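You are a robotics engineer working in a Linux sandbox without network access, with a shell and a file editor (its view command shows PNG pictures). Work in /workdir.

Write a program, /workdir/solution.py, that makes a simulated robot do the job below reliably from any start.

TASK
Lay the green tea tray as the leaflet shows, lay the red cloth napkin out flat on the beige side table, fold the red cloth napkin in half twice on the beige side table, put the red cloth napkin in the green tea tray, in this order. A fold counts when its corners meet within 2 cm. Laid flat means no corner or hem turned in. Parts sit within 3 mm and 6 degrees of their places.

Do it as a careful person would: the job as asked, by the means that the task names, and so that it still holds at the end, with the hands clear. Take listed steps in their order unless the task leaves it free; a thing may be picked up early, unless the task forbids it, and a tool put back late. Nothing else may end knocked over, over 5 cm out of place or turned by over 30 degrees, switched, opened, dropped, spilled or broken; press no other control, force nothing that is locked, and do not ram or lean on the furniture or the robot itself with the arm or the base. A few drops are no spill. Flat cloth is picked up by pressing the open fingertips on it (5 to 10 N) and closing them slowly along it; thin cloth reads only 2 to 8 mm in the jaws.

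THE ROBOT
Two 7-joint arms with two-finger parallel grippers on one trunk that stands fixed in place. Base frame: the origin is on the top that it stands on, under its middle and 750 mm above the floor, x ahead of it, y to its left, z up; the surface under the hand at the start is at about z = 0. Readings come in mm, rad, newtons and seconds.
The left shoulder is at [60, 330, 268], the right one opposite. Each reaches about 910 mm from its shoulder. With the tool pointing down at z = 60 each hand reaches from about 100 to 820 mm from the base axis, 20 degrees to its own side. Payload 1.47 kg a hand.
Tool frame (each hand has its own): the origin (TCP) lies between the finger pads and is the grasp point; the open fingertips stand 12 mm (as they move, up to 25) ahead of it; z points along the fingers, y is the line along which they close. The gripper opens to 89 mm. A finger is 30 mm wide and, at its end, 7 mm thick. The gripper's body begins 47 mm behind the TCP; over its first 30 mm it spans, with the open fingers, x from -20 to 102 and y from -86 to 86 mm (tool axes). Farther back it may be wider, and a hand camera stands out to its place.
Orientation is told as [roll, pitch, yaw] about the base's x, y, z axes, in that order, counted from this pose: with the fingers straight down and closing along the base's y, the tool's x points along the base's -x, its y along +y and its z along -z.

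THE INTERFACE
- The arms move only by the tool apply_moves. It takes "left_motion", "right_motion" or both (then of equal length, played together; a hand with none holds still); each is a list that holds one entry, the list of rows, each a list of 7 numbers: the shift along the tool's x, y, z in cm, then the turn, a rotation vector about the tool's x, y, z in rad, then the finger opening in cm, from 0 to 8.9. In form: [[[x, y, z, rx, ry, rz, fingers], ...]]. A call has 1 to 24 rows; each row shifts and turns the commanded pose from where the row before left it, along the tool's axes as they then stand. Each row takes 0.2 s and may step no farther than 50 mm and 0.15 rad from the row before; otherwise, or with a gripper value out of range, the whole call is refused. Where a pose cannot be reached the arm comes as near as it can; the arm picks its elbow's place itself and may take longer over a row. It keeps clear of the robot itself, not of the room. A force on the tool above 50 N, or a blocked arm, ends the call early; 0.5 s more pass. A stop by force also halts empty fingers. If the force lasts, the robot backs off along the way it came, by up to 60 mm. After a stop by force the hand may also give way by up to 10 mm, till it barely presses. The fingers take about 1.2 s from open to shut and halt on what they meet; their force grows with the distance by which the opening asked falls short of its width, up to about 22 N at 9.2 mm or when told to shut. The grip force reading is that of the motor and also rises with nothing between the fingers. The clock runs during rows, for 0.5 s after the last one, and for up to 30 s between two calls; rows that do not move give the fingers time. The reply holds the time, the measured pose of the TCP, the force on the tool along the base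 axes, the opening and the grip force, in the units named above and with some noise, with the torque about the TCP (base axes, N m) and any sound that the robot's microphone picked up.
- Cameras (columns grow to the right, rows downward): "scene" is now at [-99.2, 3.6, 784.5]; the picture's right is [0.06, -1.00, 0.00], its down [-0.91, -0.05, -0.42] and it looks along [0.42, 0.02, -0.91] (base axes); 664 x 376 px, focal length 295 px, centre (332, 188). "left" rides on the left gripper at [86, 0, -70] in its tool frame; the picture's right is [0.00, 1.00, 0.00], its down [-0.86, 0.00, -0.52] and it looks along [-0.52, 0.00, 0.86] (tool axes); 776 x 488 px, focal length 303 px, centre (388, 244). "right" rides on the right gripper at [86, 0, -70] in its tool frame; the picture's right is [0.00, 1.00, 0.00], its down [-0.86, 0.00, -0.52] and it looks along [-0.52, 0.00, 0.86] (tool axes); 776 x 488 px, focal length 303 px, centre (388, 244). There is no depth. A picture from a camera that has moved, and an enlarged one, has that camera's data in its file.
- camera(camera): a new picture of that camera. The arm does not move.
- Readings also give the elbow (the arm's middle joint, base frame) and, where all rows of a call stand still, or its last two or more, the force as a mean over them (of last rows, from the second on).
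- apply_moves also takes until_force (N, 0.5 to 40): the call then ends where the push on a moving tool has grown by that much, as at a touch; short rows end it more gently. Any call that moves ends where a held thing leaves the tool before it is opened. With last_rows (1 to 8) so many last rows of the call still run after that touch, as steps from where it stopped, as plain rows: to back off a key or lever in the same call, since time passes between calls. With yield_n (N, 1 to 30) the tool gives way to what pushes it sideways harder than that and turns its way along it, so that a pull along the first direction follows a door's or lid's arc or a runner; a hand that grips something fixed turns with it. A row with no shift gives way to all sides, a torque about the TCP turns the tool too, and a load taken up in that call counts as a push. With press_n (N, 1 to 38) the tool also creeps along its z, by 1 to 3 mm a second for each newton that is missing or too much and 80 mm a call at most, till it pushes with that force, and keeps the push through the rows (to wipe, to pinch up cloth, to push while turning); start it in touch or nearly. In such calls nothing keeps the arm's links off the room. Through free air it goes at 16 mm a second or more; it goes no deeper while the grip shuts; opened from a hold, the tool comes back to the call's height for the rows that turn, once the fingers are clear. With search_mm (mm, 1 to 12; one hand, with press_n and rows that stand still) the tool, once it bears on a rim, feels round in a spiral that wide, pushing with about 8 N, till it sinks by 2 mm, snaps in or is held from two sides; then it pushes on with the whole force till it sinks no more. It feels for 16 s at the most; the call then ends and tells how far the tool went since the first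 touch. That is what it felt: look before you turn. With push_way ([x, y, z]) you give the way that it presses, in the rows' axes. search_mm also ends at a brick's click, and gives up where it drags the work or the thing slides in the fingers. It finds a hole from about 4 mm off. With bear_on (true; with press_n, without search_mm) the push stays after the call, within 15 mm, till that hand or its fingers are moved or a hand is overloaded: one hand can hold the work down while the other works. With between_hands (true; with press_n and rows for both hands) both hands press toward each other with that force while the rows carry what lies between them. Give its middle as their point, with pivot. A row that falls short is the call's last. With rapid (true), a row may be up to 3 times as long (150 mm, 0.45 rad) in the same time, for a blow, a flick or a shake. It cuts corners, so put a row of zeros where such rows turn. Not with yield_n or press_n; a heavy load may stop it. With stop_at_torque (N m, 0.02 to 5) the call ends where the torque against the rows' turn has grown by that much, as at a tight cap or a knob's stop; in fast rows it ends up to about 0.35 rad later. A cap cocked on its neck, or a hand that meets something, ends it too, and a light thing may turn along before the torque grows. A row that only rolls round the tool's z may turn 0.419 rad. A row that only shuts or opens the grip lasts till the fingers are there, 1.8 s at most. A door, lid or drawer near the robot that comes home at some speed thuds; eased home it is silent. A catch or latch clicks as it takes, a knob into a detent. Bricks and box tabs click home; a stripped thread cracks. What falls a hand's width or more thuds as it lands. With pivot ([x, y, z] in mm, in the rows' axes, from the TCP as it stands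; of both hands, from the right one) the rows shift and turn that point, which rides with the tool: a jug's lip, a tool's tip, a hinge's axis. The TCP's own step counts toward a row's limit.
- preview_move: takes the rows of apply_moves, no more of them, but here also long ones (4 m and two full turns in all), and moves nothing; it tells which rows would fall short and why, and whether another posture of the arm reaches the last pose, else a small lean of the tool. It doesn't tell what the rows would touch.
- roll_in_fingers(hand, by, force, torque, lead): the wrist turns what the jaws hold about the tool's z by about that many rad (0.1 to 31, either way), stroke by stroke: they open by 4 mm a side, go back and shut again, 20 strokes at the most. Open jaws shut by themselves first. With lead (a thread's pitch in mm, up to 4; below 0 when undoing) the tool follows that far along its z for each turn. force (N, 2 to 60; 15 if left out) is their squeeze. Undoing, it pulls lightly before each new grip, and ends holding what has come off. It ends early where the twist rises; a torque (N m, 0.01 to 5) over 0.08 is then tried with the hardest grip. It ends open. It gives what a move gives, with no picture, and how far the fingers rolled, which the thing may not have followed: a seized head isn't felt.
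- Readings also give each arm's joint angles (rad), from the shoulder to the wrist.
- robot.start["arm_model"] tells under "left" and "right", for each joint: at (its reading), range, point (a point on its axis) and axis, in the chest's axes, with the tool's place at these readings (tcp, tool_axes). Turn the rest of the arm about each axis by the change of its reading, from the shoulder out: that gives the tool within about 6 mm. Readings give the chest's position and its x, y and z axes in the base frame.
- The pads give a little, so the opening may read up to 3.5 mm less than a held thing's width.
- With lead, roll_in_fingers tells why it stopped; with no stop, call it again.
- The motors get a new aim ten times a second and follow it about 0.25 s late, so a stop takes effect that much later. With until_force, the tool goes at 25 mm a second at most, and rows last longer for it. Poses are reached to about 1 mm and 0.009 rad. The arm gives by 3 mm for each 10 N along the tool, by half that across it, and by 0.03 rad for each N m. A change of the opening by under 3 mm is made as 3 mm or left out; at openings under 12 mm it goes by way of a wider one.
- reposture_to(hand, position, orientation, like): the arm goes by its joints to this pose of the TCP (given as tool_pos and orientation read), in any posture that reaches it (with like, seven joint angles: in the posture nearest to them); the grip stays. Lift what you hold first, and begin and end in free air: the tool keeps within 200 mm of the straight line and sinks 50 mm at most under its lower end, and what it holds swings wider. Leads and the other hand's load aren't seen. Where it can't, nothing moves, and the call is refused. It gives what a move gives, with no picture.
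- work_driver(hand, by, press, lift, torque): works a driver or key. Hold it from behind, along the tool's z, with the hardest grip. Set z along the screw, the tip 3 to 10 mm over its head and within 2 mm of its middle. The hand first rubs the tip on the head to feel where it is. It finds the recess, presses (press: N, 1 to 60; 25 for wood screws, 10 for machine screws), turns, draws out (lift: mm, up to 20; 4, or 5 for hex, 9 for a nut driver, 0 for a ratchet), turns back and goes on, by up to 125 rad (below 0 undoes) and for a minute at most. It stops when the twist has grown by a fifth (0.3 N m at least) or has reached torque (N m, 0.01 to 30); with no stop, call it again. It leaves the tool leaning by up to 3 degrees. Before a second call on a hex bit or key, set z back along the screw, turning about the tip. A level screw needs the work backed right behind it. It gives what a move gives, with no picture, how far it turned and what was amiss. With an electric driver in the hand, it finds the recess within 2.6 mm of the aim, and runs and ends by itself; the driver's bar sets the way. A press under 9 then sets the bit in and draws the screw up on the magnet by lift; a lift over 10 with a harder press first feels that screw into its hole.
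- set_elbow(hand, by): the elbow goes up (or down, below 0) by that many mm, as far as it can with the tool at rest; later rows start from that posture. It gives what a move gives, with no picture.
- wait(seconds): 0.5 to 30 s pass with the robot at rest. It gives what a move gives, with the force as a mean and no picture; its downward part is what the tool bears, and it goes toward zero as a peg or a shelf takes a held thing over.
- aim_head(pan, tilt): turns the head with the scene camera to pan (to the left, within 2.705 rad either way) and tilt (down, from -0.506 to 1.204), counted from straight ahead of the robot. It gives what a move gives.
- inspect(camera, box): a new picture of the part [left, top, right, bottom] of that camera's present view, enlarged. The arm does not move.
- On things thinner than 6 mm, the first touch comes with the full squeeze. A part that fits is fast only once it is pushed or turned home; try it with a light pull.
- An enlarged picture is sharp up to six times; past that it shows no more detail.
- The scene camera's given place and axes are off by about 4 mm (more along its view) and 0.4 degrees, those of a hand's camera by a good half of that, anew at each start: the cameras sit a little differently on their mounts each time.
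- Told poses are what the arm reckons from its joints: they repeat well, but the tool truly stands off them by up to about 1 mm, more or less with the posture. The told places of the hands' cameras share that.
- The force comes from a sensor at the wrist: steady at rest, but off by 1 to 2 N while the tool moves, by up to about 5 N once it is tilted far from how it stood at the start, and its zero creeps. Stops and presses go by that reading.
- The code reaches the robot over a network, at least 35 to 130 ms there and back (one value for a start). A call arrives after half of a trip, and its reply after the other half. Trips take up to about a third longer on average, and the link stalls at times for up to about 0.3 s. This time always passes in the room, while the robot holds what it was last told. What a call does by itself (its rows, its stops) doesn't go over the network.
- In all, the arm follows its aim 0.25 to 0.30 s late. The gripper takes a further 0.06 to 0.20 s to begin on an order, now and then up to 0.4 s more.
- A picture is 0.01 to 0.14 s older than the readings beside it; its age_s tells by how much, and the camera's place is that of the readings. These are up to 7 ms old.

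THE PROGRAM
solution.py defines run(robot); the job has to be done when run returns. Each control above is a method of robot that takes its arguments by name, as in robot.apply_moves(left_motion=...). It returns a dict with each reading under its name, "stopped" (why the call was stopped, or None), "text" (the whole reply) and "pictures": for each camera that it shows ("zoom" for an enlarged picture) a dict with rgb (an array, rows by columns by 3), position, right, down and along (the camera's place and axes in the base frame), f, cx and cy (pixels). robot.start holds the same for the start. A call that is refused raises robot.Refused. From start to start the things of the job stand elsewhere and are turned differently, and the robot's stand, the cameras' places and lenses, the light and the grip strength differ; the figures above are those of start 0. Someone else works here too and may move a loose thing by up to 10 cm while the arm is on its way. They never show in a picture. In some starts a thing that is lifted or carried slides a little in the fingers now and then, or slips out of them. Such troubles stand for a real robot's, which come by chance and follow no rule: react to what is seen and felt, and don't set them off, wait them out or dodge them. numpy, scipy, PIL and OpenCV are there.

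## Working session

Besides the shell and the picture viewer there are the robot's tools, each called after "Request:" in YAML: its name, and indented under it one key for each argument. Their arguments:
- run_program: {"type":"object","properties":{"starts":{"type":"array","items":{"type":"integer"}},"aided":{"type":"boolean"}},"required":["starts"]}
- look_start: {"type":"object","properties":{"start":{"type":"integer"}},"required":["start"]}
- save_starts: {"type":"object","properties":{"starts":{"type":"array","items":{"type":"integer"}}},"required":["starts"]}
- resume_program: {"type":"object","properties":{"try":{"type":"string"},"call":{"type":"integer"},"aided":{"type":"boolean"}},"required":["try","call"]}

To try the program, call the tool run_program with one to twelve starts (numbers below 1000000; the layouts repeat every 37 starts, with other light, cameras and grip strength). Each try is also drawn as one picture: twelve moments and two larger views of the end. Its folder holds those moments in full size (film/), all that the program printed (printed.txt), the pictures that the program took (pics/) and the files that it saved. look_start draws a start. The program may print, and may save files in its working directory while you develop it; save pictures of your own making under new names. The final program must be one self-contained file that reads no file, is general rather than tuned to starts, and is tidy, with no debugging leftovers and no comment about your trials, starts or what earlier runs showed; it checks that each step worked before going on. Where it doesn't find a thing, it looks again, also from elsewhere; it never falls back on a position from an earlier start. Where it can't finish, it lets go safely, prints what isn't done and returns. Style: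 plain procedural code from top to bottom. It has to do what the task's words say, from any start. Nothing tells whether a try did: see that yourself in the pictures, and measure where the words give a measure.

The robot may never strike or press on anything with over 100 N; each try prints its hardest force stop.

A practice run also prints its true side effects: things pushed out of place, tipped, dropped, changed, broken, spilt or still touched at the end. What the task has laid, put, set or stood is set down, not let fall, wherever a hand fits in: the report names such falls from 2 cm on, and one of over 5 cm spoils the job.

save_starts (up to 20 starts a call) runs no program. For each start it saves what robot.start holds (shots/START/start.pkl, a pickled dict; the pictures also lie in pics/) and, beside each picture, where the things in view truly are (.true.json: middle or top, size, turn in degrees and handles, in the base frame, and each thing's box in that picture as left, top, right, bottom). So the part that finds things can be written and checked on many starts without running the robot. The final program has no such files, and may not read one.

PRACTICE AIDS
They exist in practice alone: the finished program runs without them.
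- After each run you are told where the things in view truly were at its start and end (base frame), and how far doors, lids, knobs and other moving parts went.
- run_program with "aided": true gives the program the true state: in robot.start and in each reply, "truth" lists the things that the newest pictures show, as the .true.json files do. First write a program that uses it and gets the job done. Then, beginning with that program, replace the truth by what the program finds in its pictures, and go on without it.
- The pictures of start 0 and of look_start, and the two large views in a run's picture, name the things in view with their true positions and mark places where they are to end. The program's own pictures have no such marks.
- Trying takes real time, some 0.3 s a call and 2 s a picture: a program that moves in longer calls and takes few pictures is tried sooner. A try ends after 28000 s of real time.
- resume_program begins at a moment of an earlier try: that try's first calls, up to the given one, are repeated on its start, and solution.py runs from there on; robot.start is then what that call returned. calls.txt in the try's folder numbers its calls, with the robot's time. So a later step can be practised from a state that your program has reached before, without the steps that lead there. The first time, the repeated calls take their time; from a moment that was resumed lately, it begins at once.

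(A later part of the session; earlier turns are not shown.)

```bash
cd /workdir && cat src/arm.py && cat src/cloth.py && cat src/dev.py | cut -c1-220 && cat src/exp.py
```

```text
# ---------------------------------------------------------------- the arms in the room

def tips_ahead(gap):
    """How far the fingertips stand ahead of the TCP at an opening."""
    return 25.7 - 55.0 * (1 - np.sqrt(1 - ((gap / 2 - 8) / 55.0) ** 2))


def reach(hand, p):
    return np.linalg.norm(np.asarray(p)[:2] - SHOULDER[hand])


def reach_at(z):
    """How far from its shoulder a hand that points down reaches at a height."""
    return 76.0 + np.sqrt(649.0 ** 2 - (z - 21.0) ** 2)


def turnable(hand, p, yaw, margin=0.3):
    return margin < twist(hand, p, yaw) < 2 * np.pi - margin


def wrist_travel(hand, p, yaw):
    return abs(twist(hand, p, yaw) - twist(hand, position(hand), yaw_and_lean(hand)[0]))


def easy_yaw(hand, p, wish=None):
    """A yaw at p that the wrist can take: near a wish if there is one, and with little turning."""
    yaws = [y for y in np.arange(-np.pi, np.pi, 0.05) if turnable(hand, p, y, 0.5)]
    return min(yaws, key=lambda y: (0 if wish is None else abs(wrap(y - wish))) + 0.1 * wrist_travel(hand, p, y))


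def follow(hand, angles, p, axes, swing=0.0):
    """The least change of the joints toward a nearby pose, with a swing of the elbow that leaves the tool alone."""
    points, pivots, tcp, tool_axes = skeleton(hand, angles)
    jacobian = np.vstack([np.cross(pivots, tcp - points).T / 300, pivots.T])
    idle = np.linalg.svd(jacobian)[2][-1]
    sideways = np.cross(pivots[:3], points[3] - points[:3]).T @ idle[:3] @ np.cross([0, 0, 1], tcp - points[0])
    error = np.r_[(p - tcp) / 300, rotvec(axes @ tool_axes.T)]
    return angles + np.linalg.pinv(jacobian, 0.02) @ error + swing * np.sign(sideways) * idle


def ease(hand, angles):
    """How well an arm stands: its forearm off the side wall, its elbow upright and its joints off their stops."""
    points, pivots, tcp, _ = skeleton(hand, angles)
    wall = now["table"][1][1] - (points[3][1] + FOREARM[0] * pivots[3][1] + FOREARM[1])
    aside = (points[3] - points[0])[:2] @ heading(azimuth(hand, tcp) + np.pi / 2)
    return min(wall, 25.0) - 0.05 * abs(aside) - 4 * abs(angles[2]) - 100 * max(abs(angles[6]) - 2.95, 0)


def mind_elbow(hand, stops, enough=20.0, sway=None):
    """Before a move: swing the elbow to where the whole way through the stops is easiest. Returns whether it did."""
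    track = []
    for a, b in pairs(plan(hand, stops)):
        track += list(np.linspace(a, b, int(max(np.linalg.norm(b[:3] - a[:3]) / 50, abs(b[3] - a[3]) / 0.3)) + 2)[1:])

    def merit(angles):
        values = []
        for s in track:
            angles = follow(hand, angles, s[:3], tool(s[3], s[4:6]))
            values.append(ease(hand, angles))
        return min(values)

    start = joints(hand)
    _, _, p, axes = skeleton(hand, start)
    sway = sway or 4 + 0.15 * max(p[2] - 80, 0)
    choices = [(merit(start) + 4, None)]
    for swing in (-0.2, 0.2) if choices[0][0] < enough + 4 else ():
        angles = start
        for k in range(1, 9):
            angles = follow(hand, follow(hand, angles, p, axes, swing), p, axes)
            if np.linalg.norm(skeleton(hand, (start + angles) / 2)[2] - p) > sway or ease(hand, angles) < min(ease(hand, start), 5):
                break
            choices.append((merit(angles) - 0.2 * k, angles))
    angles = max(choices, key=lambda c: c[0])[1]
    note("elbow", hand, choices[0][0] - 4, max(c[0] for c in choices), position(hand), start, angles) if angles is not None or choices[0][0] < 12 else 0
    if angles is not None:
        call("reposture_to", hand=hand, position=position(hand).tolist(), orientation=now["reply"][hand + "_orientation"], like=angles.tolist())
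    return angles is not None


def glide(paths, step=35.0):
    """Move one hand or both stop by stop, setting an elbow anew where the next stretch asks for it."""
    for k in range(len(next(iter(paths.values())))):
        for hand, stops in paths.items():
            for _ in range(3):
                if not mind_elbow(hand, stops[k:k + 2], enough=10.0, sway=5.0):
                    break
        if move({hand: stops[k:k + 1] for hand, stops in paths.items()}, step)["stopped"]:
            return False
    return True


def straighten(hand):
    """Bring an elbow that leans far to one side back over the arm."""
    angles = joints(hand)
    if abs(angles[2]) > 1.3 and abs(angles[1]) > 0.5:
        side = 1 if hand == "right" else -1
        spot = np.array([460.0, -260.0 * side, 440.0])
        wrist = 2.3 * np.sign(angles[6])
        yaw = wrap(azimuth(hand, spot) - np.pi - side * wrist)
        rise(hand, spot[2])
        like = [side * azimuth(hand, spot), -0.2, 0.0, 1.7, 0.0, 1.6, wrist]
        call("reposture_to", hand=hand, position=spot.tolist(), orientation=[0.0, 0.0, float(yaw)], like=[float(v) for v in like])


def obstacles(but=None):
    """Everything that a hand might meet, as rows of x, y, radius and height."""
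    lo, hi = now["table"]
    rows = [(*p["foot"][:2], 31.0, p["foot"][2] + PARTS[p["kind"]]["height"]) for p in now["parts"] + now["laid"] if p is not but]
    rows += [(*xy, 8.0, 60.0) for xy in now["cloth"]]
    rows += [(hi[0] + 15, y, 15.0, 2000.0) for y in np.arange(lo[1], hi[1], 15)]
    rows += [(x, hi[1] + 15, 15.0, 2000.0) for x in np.arange(-100, hi[0], 15)]
    rows += [(*SHOULDER[h], 70.0, 330.0) for h in HANDS]
    if "row" in now:
        x, y = now["row"][:2]
        rows += [(x + 70 + 0.36 * z, y + d, 5.0, z + 25) for z in range(0, 260, 25) for d in range(-280, 290, 15)]
        rows += [(x - RING_AHEAD + a * TRAY[0], y + b * TRAY[1], 6.0, 20.0) for t in np.linspace(-1, 1, 25) for a, b in ((t, 1), (t, -1), (1, t), (-1, t))]
    return np.array(rows)


def room(p, yaw, gap, things):
    """The least level distance between a hand that points down and the things that reach up to it."""
    local = (things[:, :2] - p[:2]) @ tool(yaw)[:2, :2]
    boxes = ((-15, 15, gap / 2 + 9, -25), (-18, 18, gap / 2 + 28, 5), (-25, 104, 88, 42), (-42, 104, 88, 75))
    least = 100.0
    for back, front, half, rise in boxes:
        tall = things[:, 3] > p[2] + rise
        dx = np.maximum(back - local[tall, 0], local[tall, 0] - front)
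        dy = abs(local[tall, 1]) - half
        distance = np.hypot(np.maximum(dx, 0), np.maximum(dy, 0)) + np.minimum(np.maximum(dx, dy), 0)
        least = np.min(distance - things[tall, 2], initial=least)
    return least


def roomy_yaw(hand, p, gap, things):
    yaws = [y for y in np.arange(-np.pi, np.pi, 0.1) if turnable(hand, p, y, 0.4)]
    return max(yaws, key=lambda y: min(room(p, y, gap, things), 25.0) - 2.5 * wrist_travel(hand, p, y))


def route(hand, p, yaw, **stop):
    """Stops on the way to a pose; near the walls and the leaflet the hand draws back and does its turning in the open."""
    here, things = position(hand), obstacles()
    things = things[things[:, 3] > min(here[2], p[2]) + 42]
    direct = [dict(stop, p=p, yaw=yaw)]
    a, b = plan(hand, direct)
    rooms = [room(s[:3], s[3], OPEN, things) for s in np.linspace(a, b, 16)]
    if min(rooms) > min(rooms[0] - 3, rooms[-1] - 3, 20):
        return direct
    hi = now["table"][1]
    x_most = min(hi[0] - 190, now["row"][0] - 80 if "row" in now else hi[0])
    opens = [np.clip(q, [290, -2000, 0], [x_most if q[1] < hi[1] - 480 else hi[0] - 190, hi[1] - 160, 2000]) for q in (here, p)]
    opens[0][0] = opens[1][0] = min(opens[0][0], opens[1][0])
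    return [{"p": opens[0]}, dict(stop, p=opens[1], turn=b[3] - a[3]), {"p": p}]


def travel(hand, p, yaw, then=(), **stop):
    """Go through free air to a pose, with the elbow set for the way there and for the stops that are to follow."""
    stop.setdefault("lean", (0.0, 0.0))
    for _ in range(2):
        mind_elbow(hand, route(hand, p, yaw, **stop) + list(then))
        before = width(hand)
        move({hand: route(hand, p, yaw, **stop)})
        if np.linalg.norm(position(hand) - p) < 6 or ("grip" not in stop and width(hand) < before - 3):
            return
    raise RuntimeError(f"the {hand} arm is held up on its way")


def rise(hand, z):
    if position(hand)[2] < z - 3:
        go(hand, p=at(position(hand), z))


def park(hand):
    """Take a hand out of the other's way and out of the head camera's sight of the table's middle."""
    spot = np.array([400.0, min(now["table"][1][1] - 190, 520.0), 320.0]) if hand == "left" else np.array([330.0, -470.0, 320.0])
    if np.linalg.norm(position(hand) - spot) > 10:
        rise(hand, HOVER)
        travel(hand, spot, easy_yaw(hand, spot))


def take_turn(hand):
    """Park the other hand, so that this one has the table to itself."""
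    park("left" if hand == "right" else "right")

# ---------------------------------------------------------------- the napkin

PINCH_GAP = 36.0
PINCH_Z = 27.0


def pinch(hand, xy, floor=0.0, gap=PINCH_GAP, press=7.0):
    """From above a point of the cloth: press the open fingertips on it and close them along it."""
    z = floor + tips_ahead(gap) + 1.5
    move({hand: [{"p": at(xy, position(hand)[2]), "grip": gap}, {"p": at(xy, z + 14), "step": 25}]})
    go(hand, p=at(xy, z - 8), step=3, options={"until_force": 4.0})
    go(hand, rows=2, options={"press_n": press})
    go(hand, grip=0.0, rows=3, options={"press_n": press})
    return width(hand)


def overview(centre):
    """A picture by the left hand's camera from high above a point."""
    take_turn("left")
    rise("left", HOVER)
    spot = np.array([np.clip(centre[0], 390, 480), min(centre[1] + 25, now["table"][1][1] - 190), 320.0])
    travel("left", spot, -np.pi / 2, lean=(0.35, 0.0), grip=OPEN)
    return picture("left")


def release(hands, gap=40.0):
    move({h: [{"grip": gap, "rows": 2}] for h in hands})
    move({h: [{"p": position(h) + [0, 0, 25], "step": 10}, {"p": at(position(h), HOVER)}] for h in hands})


def stretch(most):
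    """Draw the hands apart until the cloth between them is taut; returns how far apart they then are."""
    left, right = position("left"), position("right")
    way, span = unit(left - right), np.linalg.norm(left - right)
    more = way * (most - span) / 2
    move({"left": [{"p": left + more}], "right": [{"p": right - more}]}, 5.0, until_force=2.5)
    return np.linalg.norm(position("left") - position("right"))

def truth(name):
    return [t for t in now["reply"].get("truth", []) if name in t["name"]]


def box3(c, r, z0, z1):
    return [[c[0] + a, c[1] + b, z] for a in (-r, r) for b in (-r, r) for z in (z0, z1)]


def say(tag, hand):
    r = now["reply"]
    print(tag, "t", r["clock"], hand[0], r[hand + "_tool_pos"], r[hand + "_orientation"], "F", r[hand + "_wrist_force"], "w", width(hand), r[hand + "_grip_force"], r["stopped"] or "")


def nap(tag=""):
    t = truth("napkin")
    if not t:
        print(tag, "napkin not seen"); return None
    t = t[0]
    print(tag, "nap", np.array(t["own_corners"]).astype(int).tolist(), "top", t["top_z"], "open", t["lies_open"], {k: v for k, v in t.items() if k not in ("name", "centre", "corners", "top_z", "own_corners", "lies_open",
    return np.array(t["own_corners"])


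def keep(name, pic, **more):
    import pickle
    pickle.dump(dict(pic=pic, truth=now["reply"].get("truth"), reply={k: v for k, v in now["reply"].items() if k != "pictures"}, **more), open(name + ".pkl", "wb"))
    return pic


def note(*a):
    np.set_printoptions(precision=2, suppress=True, linewidth=200)
    with open("log.txt", "a") as f:
        print(round(now["reply"]["clock"]), *[round(float(x), 2) if isinstance(x, (float, np.floating)) else x for x in a], file=f)


def check(kind, foot, extra):
    t = [t for t in now["reply"].get("truth", []) if t["name"].endswith(kind)]
    if t:
        t = min(t, key=lambda t: np.linalg.norm(np.array(t["centre"][:2]) - foot[:2]))
        note("  true", kind, foot, "err", foot[:2] - t["centre"][:2], t["foot_top_z"], "tilt", t["tilt"], extra)


def check_held(hand, kind, offset):
    keep(f"held_{kind}_{round(now['reply']['clock'])}", picture(hand), offset=offset)
    check(kind, position(hand) + attitude(hand) @ offset, "held")


_call = call


def call(name, **args):
    r = _call(name, **args)
    if r.get("stopped") and "as much as was asked" not in r["stopped"]:
        note("STOP", name, r["stopped"])
    odd = [l for l in r["text"].split("\n") if not l.startswith(("clock", "left_", "right_", "chest", "head pan", "left joints", "right joints")) and not any(w in l for w in ("hardest press", "stops so far", "as much as 
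    if odd and name not in ("camera", "inspect") and odd != now.get("odd"):
        note("TEXT", name, odd)
        now["odd"] = odd
    if "left_elbow" in r:
        import json
        with open("joints.txt", "a") as f:
            print(json.dumps([name, r["clock"]] + [r[h + k] for h in HANDS for k in ("_tool_pos", "_orientation", "_joint angles", "_elbow", "_wrist_force", "_gripper_width")]), file=f)
    return r


ARM = {'left': {'at': [0.4222, -0.42883, -0.11886, 2.28394, -0.05358, 1.28578, -2.81679], 'range': [[-3.05433, 3.05433], [-2.02458, 2.05949], [-3.05433, 3.05433], [-0.05236, 3.15905], [-3.05433, 3.05433], [-1.65806, 3.10


def resume(robot, tray):
    now.update(robot=robot, reply=robot.start, arm=ARM, chest=np.array([0.0, 0.0, 268.0]))
    if "left_tool_pos" not in robot.start:
        call("wait", seconds=0.5)
    now["grip"] = {h: OPEN if width(h) > 85 else (0.0 if now["reply"][h + "_grip_force"] > 5 else width(h)) for h in HANDS}
    now["table"] = np.array([tray[0] - 415.0, tray[1] - 260]), np.array([tray[0] + 362.0, tray[1] + 915])
    now["row"] = np.array([tray[0] + 107.5, tray[1], 0.0])
    now["laid"] = [{"kind": k, "ring": r, "foot": seat(k, r), "off": np.zeros(2)} for k, r in SETTING]


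def top_view(name, centre, half=300):
    pic = keep(name, zoom("scene", picture("scene"), box3(centre, half, 0, 20)))
    return nap(name)cat: src/exp.py: No such file or directory
```

```bash
cd /workdir && cat src/tray.py && cat exp.py && cat show.py side.sh
```

```text
# ---------------------------------------------------------------- the tea things

def find_table_and_tray():
    """Look round with the head; returns about where the tray is."""
    extents, tray = [], None
    for pan, tilt in ((0.0, 1.1), (0.35, 1.0), (-0.35, 1.0), (-0.6, 1.15)):
        call("aim_head", pan=pan, tilt=tilt)
        table, spot = table_and_tray(picture("scene"))
        extents += list(table or [])
        tray = spot if tray is None else tray
        if extents and tray is not None and np.ptp(extents, axis=0)[1] > 750:
            break
    if not extents or tray is None:
        raise RuntimeError("the table and the tray were not found")
    now["table"] = np.min(extents, 0), np.max(extents, 0)
    return tray


def find_row(near):
    """Find the rings with the right hand's camera, and correct that camera by views from both ends of the row."""
    views, rows = [], []
    rise("right", 170.0)
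    for yaw, shift, z in ((1.3, (-20, 0), 170), (-1.3, (-20, 0), 170), (-0.9, (-100, 40), 260), (0.9, (-100, -40), 260)):
        near = rows[0][:2] if rows else near
        spot = at(near + shift, z)
        travel("right", spot, easy_yaw("right", spot, yaw))
        pic = picture("right")
        row = find_rings(pic, near)
        if row is not None:
            views.append(remounted(pic, -now["mount"].get("right", np.zeros(6))))
            rows.append(row)
            now["row"] = row
        if len(views) >= 2:
            mount, row, misfit = calibrate(views, rows)
            note("calibrated", mount, row, misfit)
            if misfit < 0.35:
                now["mount"]["right"], now["row"] = mount, row
                break
    if not rows:
        raise RuntimeError("the tray's rings were not found")


def on_tray(xy, margin=0.0):
    """Whether points lie within the tray's outline, widened by a margin."""
    x, y, way = now["row"]
    d = np.asarray(xy)[..., :2] - [x, y]
    return (abs(d @ heading(way) + RING_AHEAD) < TRAY[0] + margin) & (abs(d @ heading(way + np.pi / 2)) < TRAY[1] + margin)


def wanted(kind):
    return [k for k, _ in SETTING].count(kind) - [p["kind"] for p in now["laid"]].count(kind)


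def notice(pic):
    """Bring the list of parts that are yet to be laid up to date; returns those seen in this picture."""
    lo, hi = now["table"]
    near = pic["position"][:2]
    span = 1.6 * pic["position"][2]
    lo, hi = np.maximum([60, lo[1]], near - span), np.minimum(hi, near + span)
    seen = [p for p in find_parts(pic, PARTS, lo, hi) if all(np.linalg.norm(p["foot"][:2] - q["foot"][:2]) > 50 for q in now["laid"])]
    seen = [p for p in seen if p["score"] > 0.6 and (p["foot"][0] < now["row"][0] + 50 or p["foot"][1] > now["row"][1] + 140)]
    for p in seen:
        if on_tray(p["foot"]):
            p["foot"] = fit_rims(pic, PARTS[p["kind"]]["rims"], at(p["foot"], TRAY_FLOOR))[0]
    unseen = [p for p in now["parts"] if all(np.linalg.norm(p["foot"] - q["foot"]) > 40 for q in seen)]
    unseen.sort(key=lambda p: -np.linalg.norm(project(pic, p["foot"]) - [pic["cx"], pic["cy"] - 60]))
    now["parts"] = [p for kind in PARTS for p in [q for q in seen + unseen if q["kind"] == kind][:wanted(kind)]]
    grid = mesh(lo, hi, 12.0, 20.0)
    values, visible = sample(pic, grid, tints(pic))
    red = grid[visible & (values[..., 1] > 0.5)][:, :2]
    hidden = [xy for xy in now["cloth"] if not sample(pic, at(xy, 20.0)[None])[1][0]]
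    now["cloth"] = hidden + list(red)
    return seen


def survey(kind=None):
    """Look over the table until the parts that are still wanted, or one of the given kind, are known."""
    hi, row = now["table"][1], now["row"]
    for hand, spot, wish in (("left", (hi[0] - 300, hi[1] - 210, 370), 0.0), ("left", (hi[0] - 300, hi[1] - 420, 370), 0.0),
                             ("left", (hi[0] - 330, hi[1] - 300, 370), -1.6), ("left", (hi[0] - 330, hi[1] - 300, 370), 1.6),
                             ("right", (row[0] - 110, row[1] + 250, 330), 1.2), ("right", (row[0] - 110, row[1], 300), 1.2)):
        take_turn(hand)
        rise(hand, HOVER)
        travel(hand, np.array(spot), easy_yaw(hand, spot, wish), grip=OPEN)
        notice(picture(hand))
        kinds = [p["kind"] for p in now["parts"]]
        if kind in kinds or all(kinds.count(k) == wanted(k) for k in PARTS):
            return True
    return False


def holds(hand, kind):
    return abs(width(hand) - PARTS[kind]["width"]) < 5


def take(hand, kind, foot, yaw, gap, lift=22.0):
    """From above a part: go down round it, grip it and lift it a little. Returns where its foot is in the tool's axes."""
    shape = PARTS[kind]
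    z = foot[2] + shape["tips"] + tips_ahead(shape["width"])
    move({hand: [{"p": at(foot, position(hand)[2]), "yaw": yaw, "grip": gap}, {"p": at(foot, foot[2] + shape["height"] + 32)}]})
    blocked = go(hand, p=at(foot, z), step=5, options={"until_force": 6.0})["stopped"]
    if not blocked:
        offset = attitude(hand).T @ (foot - position(hand))
        go(hand, grip=shape["width"] + 3.0)
        go(hand, grip=max(shape["width"] - 12.0, 0.0))
        if holds(hand, kind):
            go(hand, p=position(hand) + [0, 0, lift], step=12)
        if holds(hand, kind):
            return offset * [1, 0, 1]
    note("take failed", blocked, width(hand))
    let_go(hand, gap)
    return None


def let_go(hand, gap):
    go(hand, grip=gap)
    p = position(hand)
    move({hand: [{"p": p + [0, 0, 20], "step": 10}, {"p": at(p, max(HOVER, p[2] + 60))}]})


def pick(hand, part):
    """Pick up a part after looking again from right above it. Returns its foot in the tool's axes, or None."""
    kind = part["kind"]
    gap = min(PARTS[kind]["width"] + 22.0, OPEN)
    grasp = part["foot"] + [0, 0, PARTS[kind]["tips"] + tips_ahead(gap)]
    take_turn(hand)
    yaw = roomy_yaw(hand, grasp, gap, obstacles(but=part))
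    rise(hand, HOVER)
    travel(hand, at(grasp, HOVER), yaw, then=[{"p": grasp}], grip=OPEN)
    seen = [p for p in notice(picture(hand)) if p["kind"] == kind and np.linalg.norm(p["foot"] - part["foot"]) < 15]
    now["parts"] = [p for p in now["parts"] if p is not part and not any(p is q for q in seen)]
    if not seen:
        return None
    check(kind, seen[0]["foot"], room(at(seen[0]["foot"], grasp[2]), yaw, gap, obstacles()))
    offset = take(hand, kind, seen[0]["foot"], yaw, gap)
    if offset is None:
        notice(picture(hand))
    return offset


def carry(hand, kind, offset, xy, yaw, height):
    """Carry a part to a point, no higher than the things along the way ask for. Returns whether it is still held."""
    here, things = position(hand), obstacles()
    things = things[things[:, 3] < 100]
    line = np.vstack([np.linspace(a, b, 20) for a, b in pairs([s[:2] for s in plan(hand, route(hand, at(xy, here[2]), yaw))])])
    near = np.linalg.norm(things[:, None, :2] - line, axis=-1).min(1) - things[:, 2]
    under = max(np.max(things[near < 75, 3], initial=0.0), np.max(things[near < 140, 3], initial=0.0) - offset[2] - 42)
    z = max(under + 18, height) + offset[2]
    go(hand, p=at(here, z), step=25)
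    if holds(hand, kind):
        travel(hand, at(xy, z), yaw)
    return holds(hand, kind)


def set_down(hand, kind, offset, foot):
    """Lower a held part until it stands at foot. Returns how far above that it met something (None: it is gone)."""
    p = foot - attitude(hand) @ offset
    go(hand, p=p + [0, 0, 4], step=4, options={"until_force": 4.0})
    if not now["reply"]["stopped"]:
        go(hand, p=p - [0, 0, 6], step=1.0, options={"until_force": 3.0})
    return position(hand)[2] - p[2] if holds(hand, kind) else None


def look_for_lost(hand):
    """After a part has left the fingers: look at where it was."""
    note("LOST", position(hand))
    go(hand, p=at(position(hand), HOVER + 60), grip=OPEN)
    notice(keep("lost%d" % now["reply"]["clock"], picture(hand)))


def stand_aside(hand, kind, offset):
    """Stand a held part on a free spot that both hands reach."""
    things, row = obstacles(), now["row"]
    best = np.array([390.0, max(row[1] + 280, -60.0)])
    spots = mesh(best - [90, 50], best + [110, 130], 20.0, 0.0).reshape(-1, 3)
    spots = [s for s in spots if max(reach(h, s) for h in HANDS) < REACH - 30]
    spot = max(spots, key=lambda s: min((np.linalg.norm(things[:, :2] - s[:2], axis=1) - things[:, 2]).min(), 140) - 0.05 * np.linalg.norm(s[:2] - best))
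    yaw = roomy_yaw(hand, at(spot, offset[2]), OPEN, things)
    if carry(hand, kind, offset, spot[:2], yaw, 22.0 if hand == "left" else 38.0):
        go(hand, p=at(spot, offset[2] + 18), step=20)
        if set_down(hand, kind, offset, spot) is not None:
            now["parts"].append({"kind": kind, "foot": spot, "score": 1.0})
            return let_go(hand, min(PARTS[kind]["width"] + 22.0, OPEN))
    look_for_lost(hand)


def fetch(kind):
    """Get a part of this kind into the right hand; returns its foot in the tool's axes."""
    for _ in range(10):
        part = min((p for p in now["parts"] if p["kind"] == kind), key=lambda p: reach("right", p["foot"]), default=None)
        if part is None:
            if not survey(kind):
                raise RuntimeError(f"no upright {kind} was found")
            continue
        hand = "right" if part["foot"][1] < now["row"][1] + 470 and reach("right", part["foot"]) < REACH else "left"
        offset = pick(hand, part)
        if offset is not None and hand == "right":
            return offset
        if offset is not None:
            stand_aside("left", kind, offset)
    raise RuntimeError(f"the {kind} could not be picked up")


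def ring_yaw(ring):
    """The fingers close across the row, and the camera is on the side away from the pot."""
    return now["row"][2] + (np.pi / 2 if ring == 0 else -np.pi / 2)


def seat(kind, ring):
    """Where a part's foot belongs: on its ring, or between that and the middle of the part under it."""
    under = [p["off"] for p in now["laid"] if p["ring"] == ring and p["kind"] == PARTS[kind].get("on")]
    return ring_feet(now["row"])[ring] + at(0.7 * under[0] if under else (0, 0), PARTS[kind]["seat"])


def seat_held(kind, foot, offset):
    """From above its place, set the right hand's part down there; if it does not go home, stand it aside."""
    top = foot - attitude("right") @ offset + [0, 0, PARTS[kind]["sink"] + 5]
    move({"right": [{"p": at(top, position("right")[2]), "step": 30}, {"p": top, "step": 15}]})
    high = set_down("right", kind, offset, foot) if holds("right", kind) else None
    note("set down", kind, high, force("right"))
    if high is None:
        look_for_lost("right")
    elif high > (2.2 if "on" in PARTS[kind] else 9.0):
        go("right", p=top + [0, 0, 10], step=10)
        stand_aside("right", kind, offset + [0, 0, 2])
    else:
        let_go("right", PARTS[kind]["width"] + 7.0)
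        return True
    return False


def place(kind, ring, offset):
    """Carry the right hand's part to its place, if the tray still lies as it did. Returns whether it was let go there."""
    front = ring_feet(now["row"])[ring][:2] - 100 * heading(now["row"][2])
    if not carry("right", kind, offset, front, ring_yaw(ring), 40.0):
        look_for_lost("right")
        return False
    pic = picture("right")
    fits = [(*fit_rims(pic, RING, foot), foot) for foot in ring_feet(now["row"])]
    note("front", [(seen[:2] - foot[:2], round(share, 2)) for seen, share, foot in fits])
    if not any(share > 0.35 and np.linalg.norm(seen - foot) < 3 for seen, share, foot in fits):
        stand_aside("right", kind, offset)
        look_at_tray_again()
        return False
    rise("right", seat(kind, ring)[2] + PARTS[kind]["sink"] + 15 + offset[2])
    return seat_held(kind, seat(kind, ring), offset)


def look_at_tray_again():
    park("right")
    find_row(find_table_and_tray() + RING_AHEAD * heading(0.0))
    for part in now["laid"]:
        part["foot"] = at(ring_feet(now["row"])[part["ring"]], part["foot"][2])


def sight(kind, ring):
    """From above a ring: the foot of the part on it, and how far that is off the ring's middle; None if it is not there."""
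    for _ in range(2):
        foot, yaw = seat(kind, ring), ring_yaw(ring)
        travel("right", at(foot - 45 * tool(yaw)[:, 0], HOVER + 15), yaw)
        pic = keep("sight%d" % now["reply"]["clock"], picture("right"))
        middle, share = fit_rims(pic, RING, ring_feet(now["row"])[ring])
        if share > 0.3:
            seen = find_near(pic, kind, foot, 22.0)
            note("sight", kind, (middle - ring_feet(now["row"])[ring])[:2], share, seen if seen is None else (seen - middle)[:2])
            check(kind, ring_feet(now["row"])[ring], "vs ring")
            now["row"][:2] += (middle - ring_feet(now["row"])[ring])[:2]
            return None if seen is None else (seen, (seen - middle)[:2])
        look_at_tray_again()
    return None


def true_up(kind, ring):
    """Measure a part against its ring, and take and set it again while it is off. Returns how far off it stays."""
    for allowed in (1.6, 1.8, 2.1, 2.6):
        seen = sight(kind, ring)
        if seen is None:
            notice(picture("right"))
            return None
        foot, off = seen
        if np.linalg.norm(off) < allowed:
            return off
        offset = take("right", kind, foot, ring_yaw(ring), PARTS[kind]["width"] + 9.0, PARTS[kind]["sink"] + 5)
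        if offset is not None and not seat_held(kind, seat(kind, ring), offset):
            return None
    raise RuntimeError(f"the {kind} does not sit on its place")


def lay(kind, ring):
    for _ in range(6):
        off = true_up(kind, ring) if place(kind, ring, fetch(kind)) else None
        if off is not None:
            return now["laid"].append({"kind": kind, "ring": ring, "foot": seat(kind, ring), "off": off})
    raise RuntimeError(f"the {kind} could not be set on its place")


def lay_tray():
    for hand in HANDS:
        straighten(hand)
    find_row(find_table_and_tray() + RING_AHEAD * heading(0.0))
    survey()
    for kind, ring in SETTING:
        lay(kind, ring)


def look(name, c=(400, 66)):
    keep(name, overview(c))
    return nap(name)


def peek(name):
    keep(name, picture("scene"))
    return nap(name)


def two(name, points, yaws, s, span=None):
    """pinch, hang, stretch, lay (s=+1 away from the robot)"""
    for h in HANDS:
        rise(h, 120)
        travel(h, at(points[h], 120), yaws[h], then=[{"p": at(points[h], 27)}])
    for h in HANDS:
        print("pinch", h, pinch(h, points[h]))
    d = points["left"] - points["right"]
    turn = wrap(np.pi / 2 - np.arctan2(d[1], d[0]))
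    half = np.linalg.norm(d) / 2
    cx, cy = 410, 60
    x0 = cx - s * 170
    glide({h: [{"p": at(points[h], 180)}, {"p": [(x0 + points[h][0]) / 2, cy + k * half, 300], "turn": turn}, {"p": [x0, cy + k * half, 365]}] for h, k in zip(HANDS, (1, -1))})
    peek(name + "_hang")
    L = stretch(400)
    print("taut", L, force("left"), force("right"), width("left"), width("right"), now["reply"]["stopped"])
    peek(name + "_taut")
    half = L / 2 - 4
    glide({h: [{"p": [cx + s * x, cy + k * half, z]} for x, z in ((-170, 320), (-100, 255), (0, 150), (100, 60), (140, 32))] for h, k in zip(HANDS, (1, -1))}, 25)
    peek(name + "_laid")
    release(HANDS)
    return look(name)


def run(robot):
    resume(robot, (372, -434))
    call("aim_head", pan=0.1, tilt=1.0)
    c = look("a0", (250, 220))
    a = c[1]
    inward = heading(np.radians(150))
    xy = a[:2] + 20 * inward
    yaw = np.arctan2(inward[1], inward[0]) - np.pi / 2
    travel("left", at(xy, 120), yaw, then=[{"p": at(xy, 27)}, {"p": at(xy, 470)}])
    print("pinch", pinch("left", xy), now["reply"]["clock"])
    glide({"left": [{"p": at(xy, 150)}, {"p": [350, 40, 300]}, {"p": [390, -60, 450]}, {"p": [390, -70, 410]}, {"p": [400, 50, 310]}, {"p": [400, 170, 190]}, {"p": [400, 290, 40]}]})
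    release(["left"])
    c = look("a1")
    mid = c.mean(0)
    pts = {"left": c[1][:2] + 20 * unit(mid - c[1])[:2], "right": c[2][:2] + 20 * unit(mid - c[2])[:2]}
    c = two("a2", pts, {"left": -2.6, "right": -1.0}, 1)
    print(now["reply"]["clock"])
from util import *
import sys,os
# show.py cols half res glob...   rectified napkin views with true corners
cols,half,res=int(sys.argv[1]),float(sys.argv[2]),float(sys.argv[3])
pats=sys.argv[4:]
last=max(glob.glob('runs/*'),key=os.path.getmtime)
fs=[f for p in pats for f in sorted(glob.glob(p if '/' in p else f'{last}/{p}.pkl'),key=os.path.getmtime if 0 else None)]
ims=[]
for f in fs:
    d=pickle.load(open(f,'rb')); pic=d['pic']; t=[t for t in d['truth'] or [] if 'napkin' in t['name']]
    c=np.array(t[0]['centre']) if t else on_plane(pic,[pic['rgb'].shape[1]/2,pic['rgb'].shape[0]/2])
    im=rect(pic,c,2,half,res).copy()
    for i,p in enumerate(t[0]['own_corners'] if t else []):
        q=on_plane(pic,project(pic,p),2); u,v=int((half-(q[1]-c[1]))/res),int((half-(q[0]-c[0]))/res); cv2.circle(im,(u,v),4,(0,255,255),1); cv2.putText(im,f'{i}:{int(p[2])}',(u+4,v),0,.45,(0,0,255),1)
    cv2.putText(im,f.split('_start')[-1][:-4],(3,14),0,.5,(255,0,255),1)
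    ims.append(im)
save('a',grid(ims,cols))
#!/bin/bash
# summary of newest run's logs
p=${1:-$(ls -dt runs/* | head -1 | cut -d_ -f1)}
for d in ${p}_start*; do echo "== $d"; grep -E "${G:-STOP|TEXT|LOST|failed|calibrated}" $d/log.txt | cut -c1-${W:-200}; done
```

```bash
cd /workdir && cat src/see.py; ls runs; nproc; free -g
```

```text
# ---------------------------------------------------------------- pictures

def tones(pic):
    """Brightness, redness and yellowness as logarithms, so that shade changes only the first."""
    if "tones" not in pic:
        r, g, b = np.moveaxis(np.log(cv2.GaussianBlur(pic["rgb"].astype(np.float32), (0, 0), 0.7) + 6.0), -1, 0)
        pic["tones"] = np.dstack([(r + g + b) / 3, r - g, g - b])
    return pic["tones"]


def sample(pic, points, image=None):
    """The picture's values at points in space, and whether each of them is in view."""
    image = tones(pic) if image is None else image
    uv = project(pic, points).astype(np.float32) - 0.5
    seen = (uv[..., 0] > 0) & (uv[..., 1] > 0) & (uv[..., 0] < image.shape[1] - 1) & (uv[..., 1] < image.shape[0] - 1)
    flat = uv if uv.ndim == 3 else uv.reshape(1, -1, 2)
    values = cv2.remap(image, flat[..., 0], flat[..., 1], cv2.INTER_LINEAR, borderMode=cv2.BORDER_REPLICATE)
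    return values.reshape(uv.shape[:-1] + image.shape[2:]), seen


def mesh(lo, hi, cell, z):
    x, y = np.meshgrid(np.arange(lo[0], hi[0], cell), np.arange(lo[1], hi[1], cell), indexing="ij")
    return np.dstack([x, y, np.full_like(x, z)])


def hoops(centre, radii, count=48, axes=np.eye(3)):
    """Points on circles round a centre, as an array of radii by angles by 3."""
    a = np.arange(count) * 2 * np.pi / count
    out = np.outer(np.cos(a), axes[:, 0]) + np.outer(np.sin(a), axes[:, 1])
    return np.asarray(centre, float) + np.asarray(radii, float)[:, None, None] * out


def roundness(pic, grid, cell, radius):
    """For each cell of a level grid, how well the picture's edges form a circle round it."""
    values, seen = sample(pic, grid)
    values = cv2.GaussianBlur(values * np.float32([1, 2.5, 1.5]), (0, 0), 0.7)
    slope = (cv2.Sobel(values, -1, 0, 1) + 1j * cv2.Sobel(values, -1, 1, 0)) / (8 * cell)
    field = (slope ** 2).sum(-1) / ((abs(slope) ** 2).sum(-1) + 0.02 ** 2) * seen
    n = int(radius / cell) + 3
    offset = (np.arange(-n, n + 1)[:, None] + 1j * np.arange(-n, n + 1)) * cell
    weight = np.exp(-0.5 * ((abs(offset) - radius) / cell) ** 2)
    kernel = weight / weight.sum() * np.exp(2j * np.angle(offset))
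    return sum(cv2.filter2D(part(field).astype(np.float32), -1, part(kernel), borderType=cv2.BORDER_CONSTANT) for part in (np.real, np.imag))


def peaks(score, floor, reach):
    top = (score == ndimage.maximum_filter(score, reach)) & (score > floor)
    return sorted(map(tuple, np.argwhere(top)), key=lambda i: -score[i])


def wood_tone(pic):
    """Redness and yellowness of the table in this camera; all other colours are judged against it."""
    values, seen = sample(pic, mesh((100, -250), (650, 480), 8.0, 0.0))
    known = now["wood"].get(pic["camera"])
    centre, spread = (np.array([0.08, 0.28]), np.array([0.17, 0.18])) if known is None else (known, np.array([0.05, 0.07]))
    for _ in range(4):
        near = seen & (abs(values[..., 1:] - centre) < spread).all(-1) & (values[..., 0] > 4.2) & (values[..., 0] < 5.45)
        if near.sum() < 400:
            break
        centre, spread = np.median(values[near][:, 1:], 0), np.array([0.06, 0.08])
        now["wood"][pic["camera"]] = centre
    return centre


def tints(pic):
    """Brightness, and redness and yellowness beyond those of the table."""
    if "tints" not in pic:
        pic["tints"] = (tones(pic) - [0.0, *wood_tone(pic)]).astype(np.float32)
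    return pic["tints"]


def rim_profiles(pic, centre, axes, rims):
    """Along short spokes across a thing's rims: the points, and how clear an edge lies at each (0 to 1)."""
    if "soft" not in pic:
        pic["soft"] = cv2.GaussianBlur(pic["rgb"].astype(np.float32), (0, 0), 0.7)
    points = np.hstack([hoops(centre + axes[:, 2] * height, radius + SPOKE, 72, axes) for radius, height in rims])
    values, seen = sample(pic, points, pic["soft"])
    slope = ndimage.gaussian_filter1d(np.linalg.norm(np.gradient(values, SPOKE, axis=0), axis=-1), 1.5, axis=0)
    crest = (slope == ndimage.maximum_filter1d(slope, 7, axis=0)) & seen.all(0)
    crest[[0, -1]] = False
    return points, crest * slope ** 2 / (slope ** 2 + 10.0 ** 2 + 0.1 * slope.max(0) ** 2)


def rim_edges(pic, centre, axes, rims, window):
    """Pixels of the edges close to a thing's rims, each with its rim's radius and height."""
    points, clear = rim_profiles(pic, centre, axes, rims)
    merit = clear * np.exp(-0.5 * (SPOKE / window) ** 2)[:, None]
    best, spoke = merit.argmax(0), np.arange(merit.shape[1])
    return np.hstack([project(pic, points[best, spoke]), np.repeat(rims, 72, axis=0)])[merit[best, spoke] > 0.1]


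def rim_misfit(pic, edges, centre, axes):
    d = rays(pic, edges[:, :2]) @ axes
    origin = (pic["position"] - centre) @ axes
    hit = origin[:2] + d[:, :2] * ((edges[:, 3] - origin[2]) / d[:, 2])[:, None]
    return np.linalg.norm(hit, axis=1) - edges[:, 2]


def fit_rims(pic, rims, centre, axes=np.eye(3)):
    """The foot of a round thing that is within 4 mm of centre, and the share of its rims that was seen."""
    _, clear = rim_profiles(pic, centre, axes, rims)
    clear = ndimage.gaussian_filter1d(clear, 3.0, axis=0)
    shifts = mesh((-4, -4), (4.1, 4.1), 0.25, 0.0).reshape(-1, 3)
    along = shifts @ np.tile(hoops(np.zeros(3), [1.0], 72)[0], (len(rims), 1)).T
    index = np.rint(np.interp(along, SPOKE, np.arange(len(SPOKE)))).astype(int)
    centre = centre + axes @ shifts[clear[index, np.arange(clear.shape[1])].sum(1).argmax()]
    edges = rim_edges(pic, centre, axes, rims, 0.6)
    if len(edges) < 15:
        return centre, 0.0
    fit = least_squares(lambda q: rim_misfit(pic, edges, centre + axes[:, :2] @ q, axes), np.zeros(2), loss="cauchy", f_scale=0.3)
    return centre + axes[:, :2] @ fit.x, (abs(fit.fun) < 0.45).sum() / clear.shape[1]


def looks_like(pic, kind, foot):
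    """Whether the colours on a round shape are those of this kind of part."""
    top = foot + [0, 0, PARTS[kind]["rims"][0][1]]
    (_, red, yellow), (_, rim_red, rim_yellow) = (np.median(sample(pic, hoops(top, radii), tints(pic))[0].reshape(-1, 3), 0) for radii in ([5, 9, 13], [25, 26]))
    if kind == "holder":
        return 0.11 < red < 0.35 and -0.03 < yellow < 0.3 and 0.1 < rim_red < 0.3
    if kind == "lid":
        return yellow > 0.38 and red < 0.3
    if kind == "pot":
        wall_yellow = np.percentile(sample(pic, hoops(top, [23]), tints(pic))[0][..., 2], 75)
        return red < 0.0 and yellow < 0.0 and (rim_yellow > 0.03 or wall_yellow > 0.25)
    return red < -0.02 and yellow < -0.04 and -0.22 < rim_red < -0.02 and rim_yellow < -0.05


def find_parts(pic, kinds, lo, hi, z=0.0):
    """The upright parts whose feet are at height z within an area, best first."""
    found = []
    for kind in kinds:
        rims = PARTS[kind]["rims"]
        grid = mesh(np.asarray(lo) - 36, np.asarray(hi) + 36, 1.5, z + rims[0][1])
        score = np.mean([roundness(pic, grid, 1.5, r) for r, _ in rims], 0)
        found += [(score[c], kind, grid[c]) for c in peaks(score, 0.5, 21)[:12] if looks_like(pic, kind, at(grid[c], z))]
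    parts, sights = [], []
    for score, kind, top in sorted(found, key=lambda f: -f[0]):
        if all(np.linalg.norm(on_plane(pic, pixel, top[2]) - top) > 25 for pixel in sights):
            sights.append(project(pic, top))
            parts.append({"kind": kind, "foot": fit_rims(pic, PARTS[kind]["rims"], at(top, z))[0], "score": score})
    return parts


def find_near(pic, kind, foot, span):
    """The foot of an upright part that is known to stand within a span of a point, or None."""
    rims = PARTS[kind]["rims"]
    grid = mesh(foot[:2] - span - 36, foot[:2] + span + 36, 1.5, foot[2] + rims[0][1])
    score = np.mean([roundness(pic, grid, 1.5, r) for r, _ in rims], 0)
    best = peaks(score * (np.linalg.norm(grid[..., :2] - foot[:2], axis=-1) < span), 0.6, 21)
    return fit_rims(pic, rims, at(grid[best[0]], foot[2]))[0] if best else None


def disc(radius):
    n = int(radius)
    return (np.hypot(*np.mgrid[-n:n + 1, -n:n + 1]) <= radius + 0.3).astype(np.uint8)


def blobs(mask):
    """The connected patches of a mask, largest first."""
    labels, count = ndimage.label(mask)
    sizes = np.bincount(labels.ravel(), minlength=count + 1)[1:]
    return [labels == i + 1 for i in np.argsort(-sizes)[:6]]


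def table_and_tray(pic):
    """From a wide view: the table's least and greatest x and y, and about where the tray is (None if unseen)."""
    grid = mesh((-200, -900), (1000, 950), 5.0, 0.0)
    values, seen = sample(pic, grid, tints(pic))
    red, yellow = values[..., 1], values[..., 2]
    wood = seen & (abs(red) < 0.06) & (yellow > -0.085) & (yellow < 0.2)
    top = blobs(cv2.morphologyEx(wood.astype(np.uint8), cv2.MORPH_OPEN, disc(3)))
    if not top:
        return None, None
    lo, hi = np.percentile(grid[top[0]][:, :2], [0.2, 99.8], axis=0)
    green = seen & (red < -0.2) & (yellow > -0.55) & (yellow < 0.0) & (grid[..., 0] < hi[0] - 40) & (grid[..., 1] < hi[1] - 40)
    trays = [b for b in blobs(cv2.morphologyEx(green.astype(np.uint8), cv2.MORPH_OPEN, disc(10))) if 800 < b.sum() < 5000]
    return (lo, hi), (np.percentile(grid[trays[0]][:, :2], [1, 99], axis=0).mean(0) if trays else None)


def ring_feet(row):
    """The three rings' middles, right to left, for a row given as x, y and the way that the tray's far end points."""
    return [at(row[:2] + k * RING_PITCH * heading(row[2] + np.pi / 2), TRAY_FLOOR) for k in (-1, 0, 1)]


def find_rings(pic, near):
    """The row of three gold rings within 250 mm of a point, or None."""
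    grid = mesh(near - 250, near + 250, 1.5, TRAY_FLOOR)
    score = roundness(pic, grid, 1.5, 35.6)
    spots = [fit_rims(pic, RING, grid[c])[0][:2] for c in peaks(score, 0.42, 21)[:10]]
    for middle in spots:
        for left in spots:
            if abs(np.linalg.norm(left - middle) - RING_PITCH) < 6 and left[1] > middle[1]:
                if any(np.linalg.norm(2 * middle - left - right) < 8 for right in spots):
                    return np.array([*middle, np.arctan2(*(left - middle)[::-1]) - np.pi / 2])
    return None


def remounted(pic, mount):
    """The picture with its camera shifted and turned, in its own axes, by a small correction."""
    axes = np.column_stack([pic["right"], pic["down"], pic["along"]])
    right, down, along = (axes @ rot(mount[3:])).T
    return {**pic, "position": pic["position"] + axes @ mount[:3], "right": right, "down": down, "along": along}


def calibrate(views, rows):
    """The camera's correction and the row of rings that make several views of the rings agree, and the misfit."""
    def misfit(q, edges):
        feet = ring_feet(q[6:])
        errors = [rim_misfit(remounted(pic, q[:6]), e, feet[k], np.eye(3)) for pic, k, e in edges]
        return np.concatenate(errors + [q[:6] / [5, 5, 5, 0.008, 0.008, 0.008]])

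    q = np.r_[np.zeros(6), np.mean(rows, 0)]
    for _ in range(3):
        edges = []
        for pic, row in zip(views, rows):
            seen = remounted(pic, q[:6])
            edges += [(pic, k, rim_edges(seen, fit_rims(seen, RING, foot)[0], np.eye(3), RING, 0.6)) for k, foot in enumerate(ring_feet(row))]
        q = least_squares(misfit, q, args=(edges,), loss="soft_l1", f_scale=0.3, x_scale=[1, 1, 1, 0.005, 0.005, 0.005, 1, 1, 0.01]).x
        rows = [q[6:]] * len(views)
    return q[:6], q[6:], np.median(abs(misfit(q, edges)))

002_start1
004_start0
004_start4
005_start4
006_start1
007_start1
008_start1
009_start0
009_start13
009_start18
009_start2
009_start25
009_start5
010_start1
010_start10
010_start13
011_start13
012_start10
012_start2
012_start20
012_start25
012_start31
012_start36
013_start2
014_start2
015_start2
2
               total        used        free      shared  buff/cache   available
Mem:               3           0           3           0           0           3
Swap:              0           0           0
```

```bash
cd /workdir && cat util.py && cat runs/015_start2/printed.txt | cut -c1-400 && cat runs/015_start2/log.txt | tail -20 && python3 show.py 3 260 1.0 'runs/015_start2/a?.pkl'
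```

```text
import json,cv2,numpy as np,pickle,glob
exec(open('/workdir/src/base.py').read())
exec(open('/workdir/src/see.py').read())
np.set_printoptions(precision=2,suppress=True,linewidth=170)
def load(png):
    p=json.load(open(png[:-4]+'.json'))
    p={k:(np.array(v) if isinstance(v,list) else v) for k,v in p.items()}
    p['camera']=png;p['rgb']=cv2.imread(png)[:,:,::-1].copy(); return p
def rect(pic,c,z,half,res):
    g=np.arange(-half,half+1e-6,res)
    X,Y=np.meshgrid(c[0]-g,c[1]-g,indexing='ij')
    uv=project(pic,np.stack([X,Y,np.full_like(X,z)],-1)).astype('f')
    return cv2.remap(pic['rgb'],uv[...,0]-.5,uv[...,1]-.5,cv2.INTER_LINEAR)
def save(name,im): cv2.imwrite('/workdir/v/'+name+'.png',np.ascontiguousarray(im[:,:,::-1]) if im.ndim==3 else im)
def grid(ims,cols):
    ims=list(ims)
    h=max(i.shape[0] for i in ims);w=max(i.shape[1] for i in ims)
    ims=[np.pad(i if i.ndim==3 else np.dstack([i]*3),((0,h-i.shape[0]),(0,w-i.shape[1]),(0,0))) for i in ims]
    while len(ims)%cols: ims.append(ims[0]*0)
    return np.vstack([np.hstack(ims[i:i+cols]) for i in range(0,len(ims),cols)])
def circ(c,r,z,n=90):
    a=np.linspace(0,2*np.pi,n); return np.stack([c[0]+r*np.cos(a),c[1]+r*np.sin(a),np.full(n,z)],-1)
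def draw(im,pic,P,col=(255,0,255),k=1):
    uv=(project(pic,P)*k-.5)*16
    cv2.polylines(im,[uv.astype(np.int32)],False,col,1,cv2.LINE_AA,4)
a0 nap [[282, 228, 1], [317, 132, 1], [291, 229, 40], [139, 255, 2]] top 75.0 open 0.19 {}
pinch 1.9 381.9
a1 nap [[329, 159, 1], [374, 328, 15], [369, 45, 1], [436, -16, 1]] top 43.0 open 0.35 {}
pinch left 2.7
pinch right 0.0
a2_hang nap [[179, 171, 112], [247, 186, 354], [223, 146, 73], [294, 202, 1]] top 356.0 open 0.12 {}
taut 401.30042362300094 [ 0.2  0.2 -0.7] [0.3 0.2 0. ] 2.7 0.0 None
a2_taut nap [[195, 236, 105], [247, 265, 354], [240, 231, 71], [286, 259, 1]] top 355.0 open 0.12 {}
a2_laid nap [[341, 149, 1], [556, 262, 21], [312, 199, 1], [283, 282, 1]] top 42.0 open 0.43 {}
a2 nap [[345, 148, 1], [549, 269, 31], [315, 198, 1], [283, 282, 1]] top 39.0 open 0.44 {}
457.2
365 elbow left 0.94 11.66 [389.8 246.  320. ] [-0.75 -0.72  0.9   2.16  0.19  1.49  1.55] [-0.86 -0.81  0.94  2.15  0.28  1.51  1.46]
443 elbow left 8.37 23.9 [410.4 257.3 150.3] [-0.17 -0.29  0.37  2.56  0.14  0.85  0.64] [ 0.23 -0.27 -0.03  2.56 -0.01  0.85  0.76]
```

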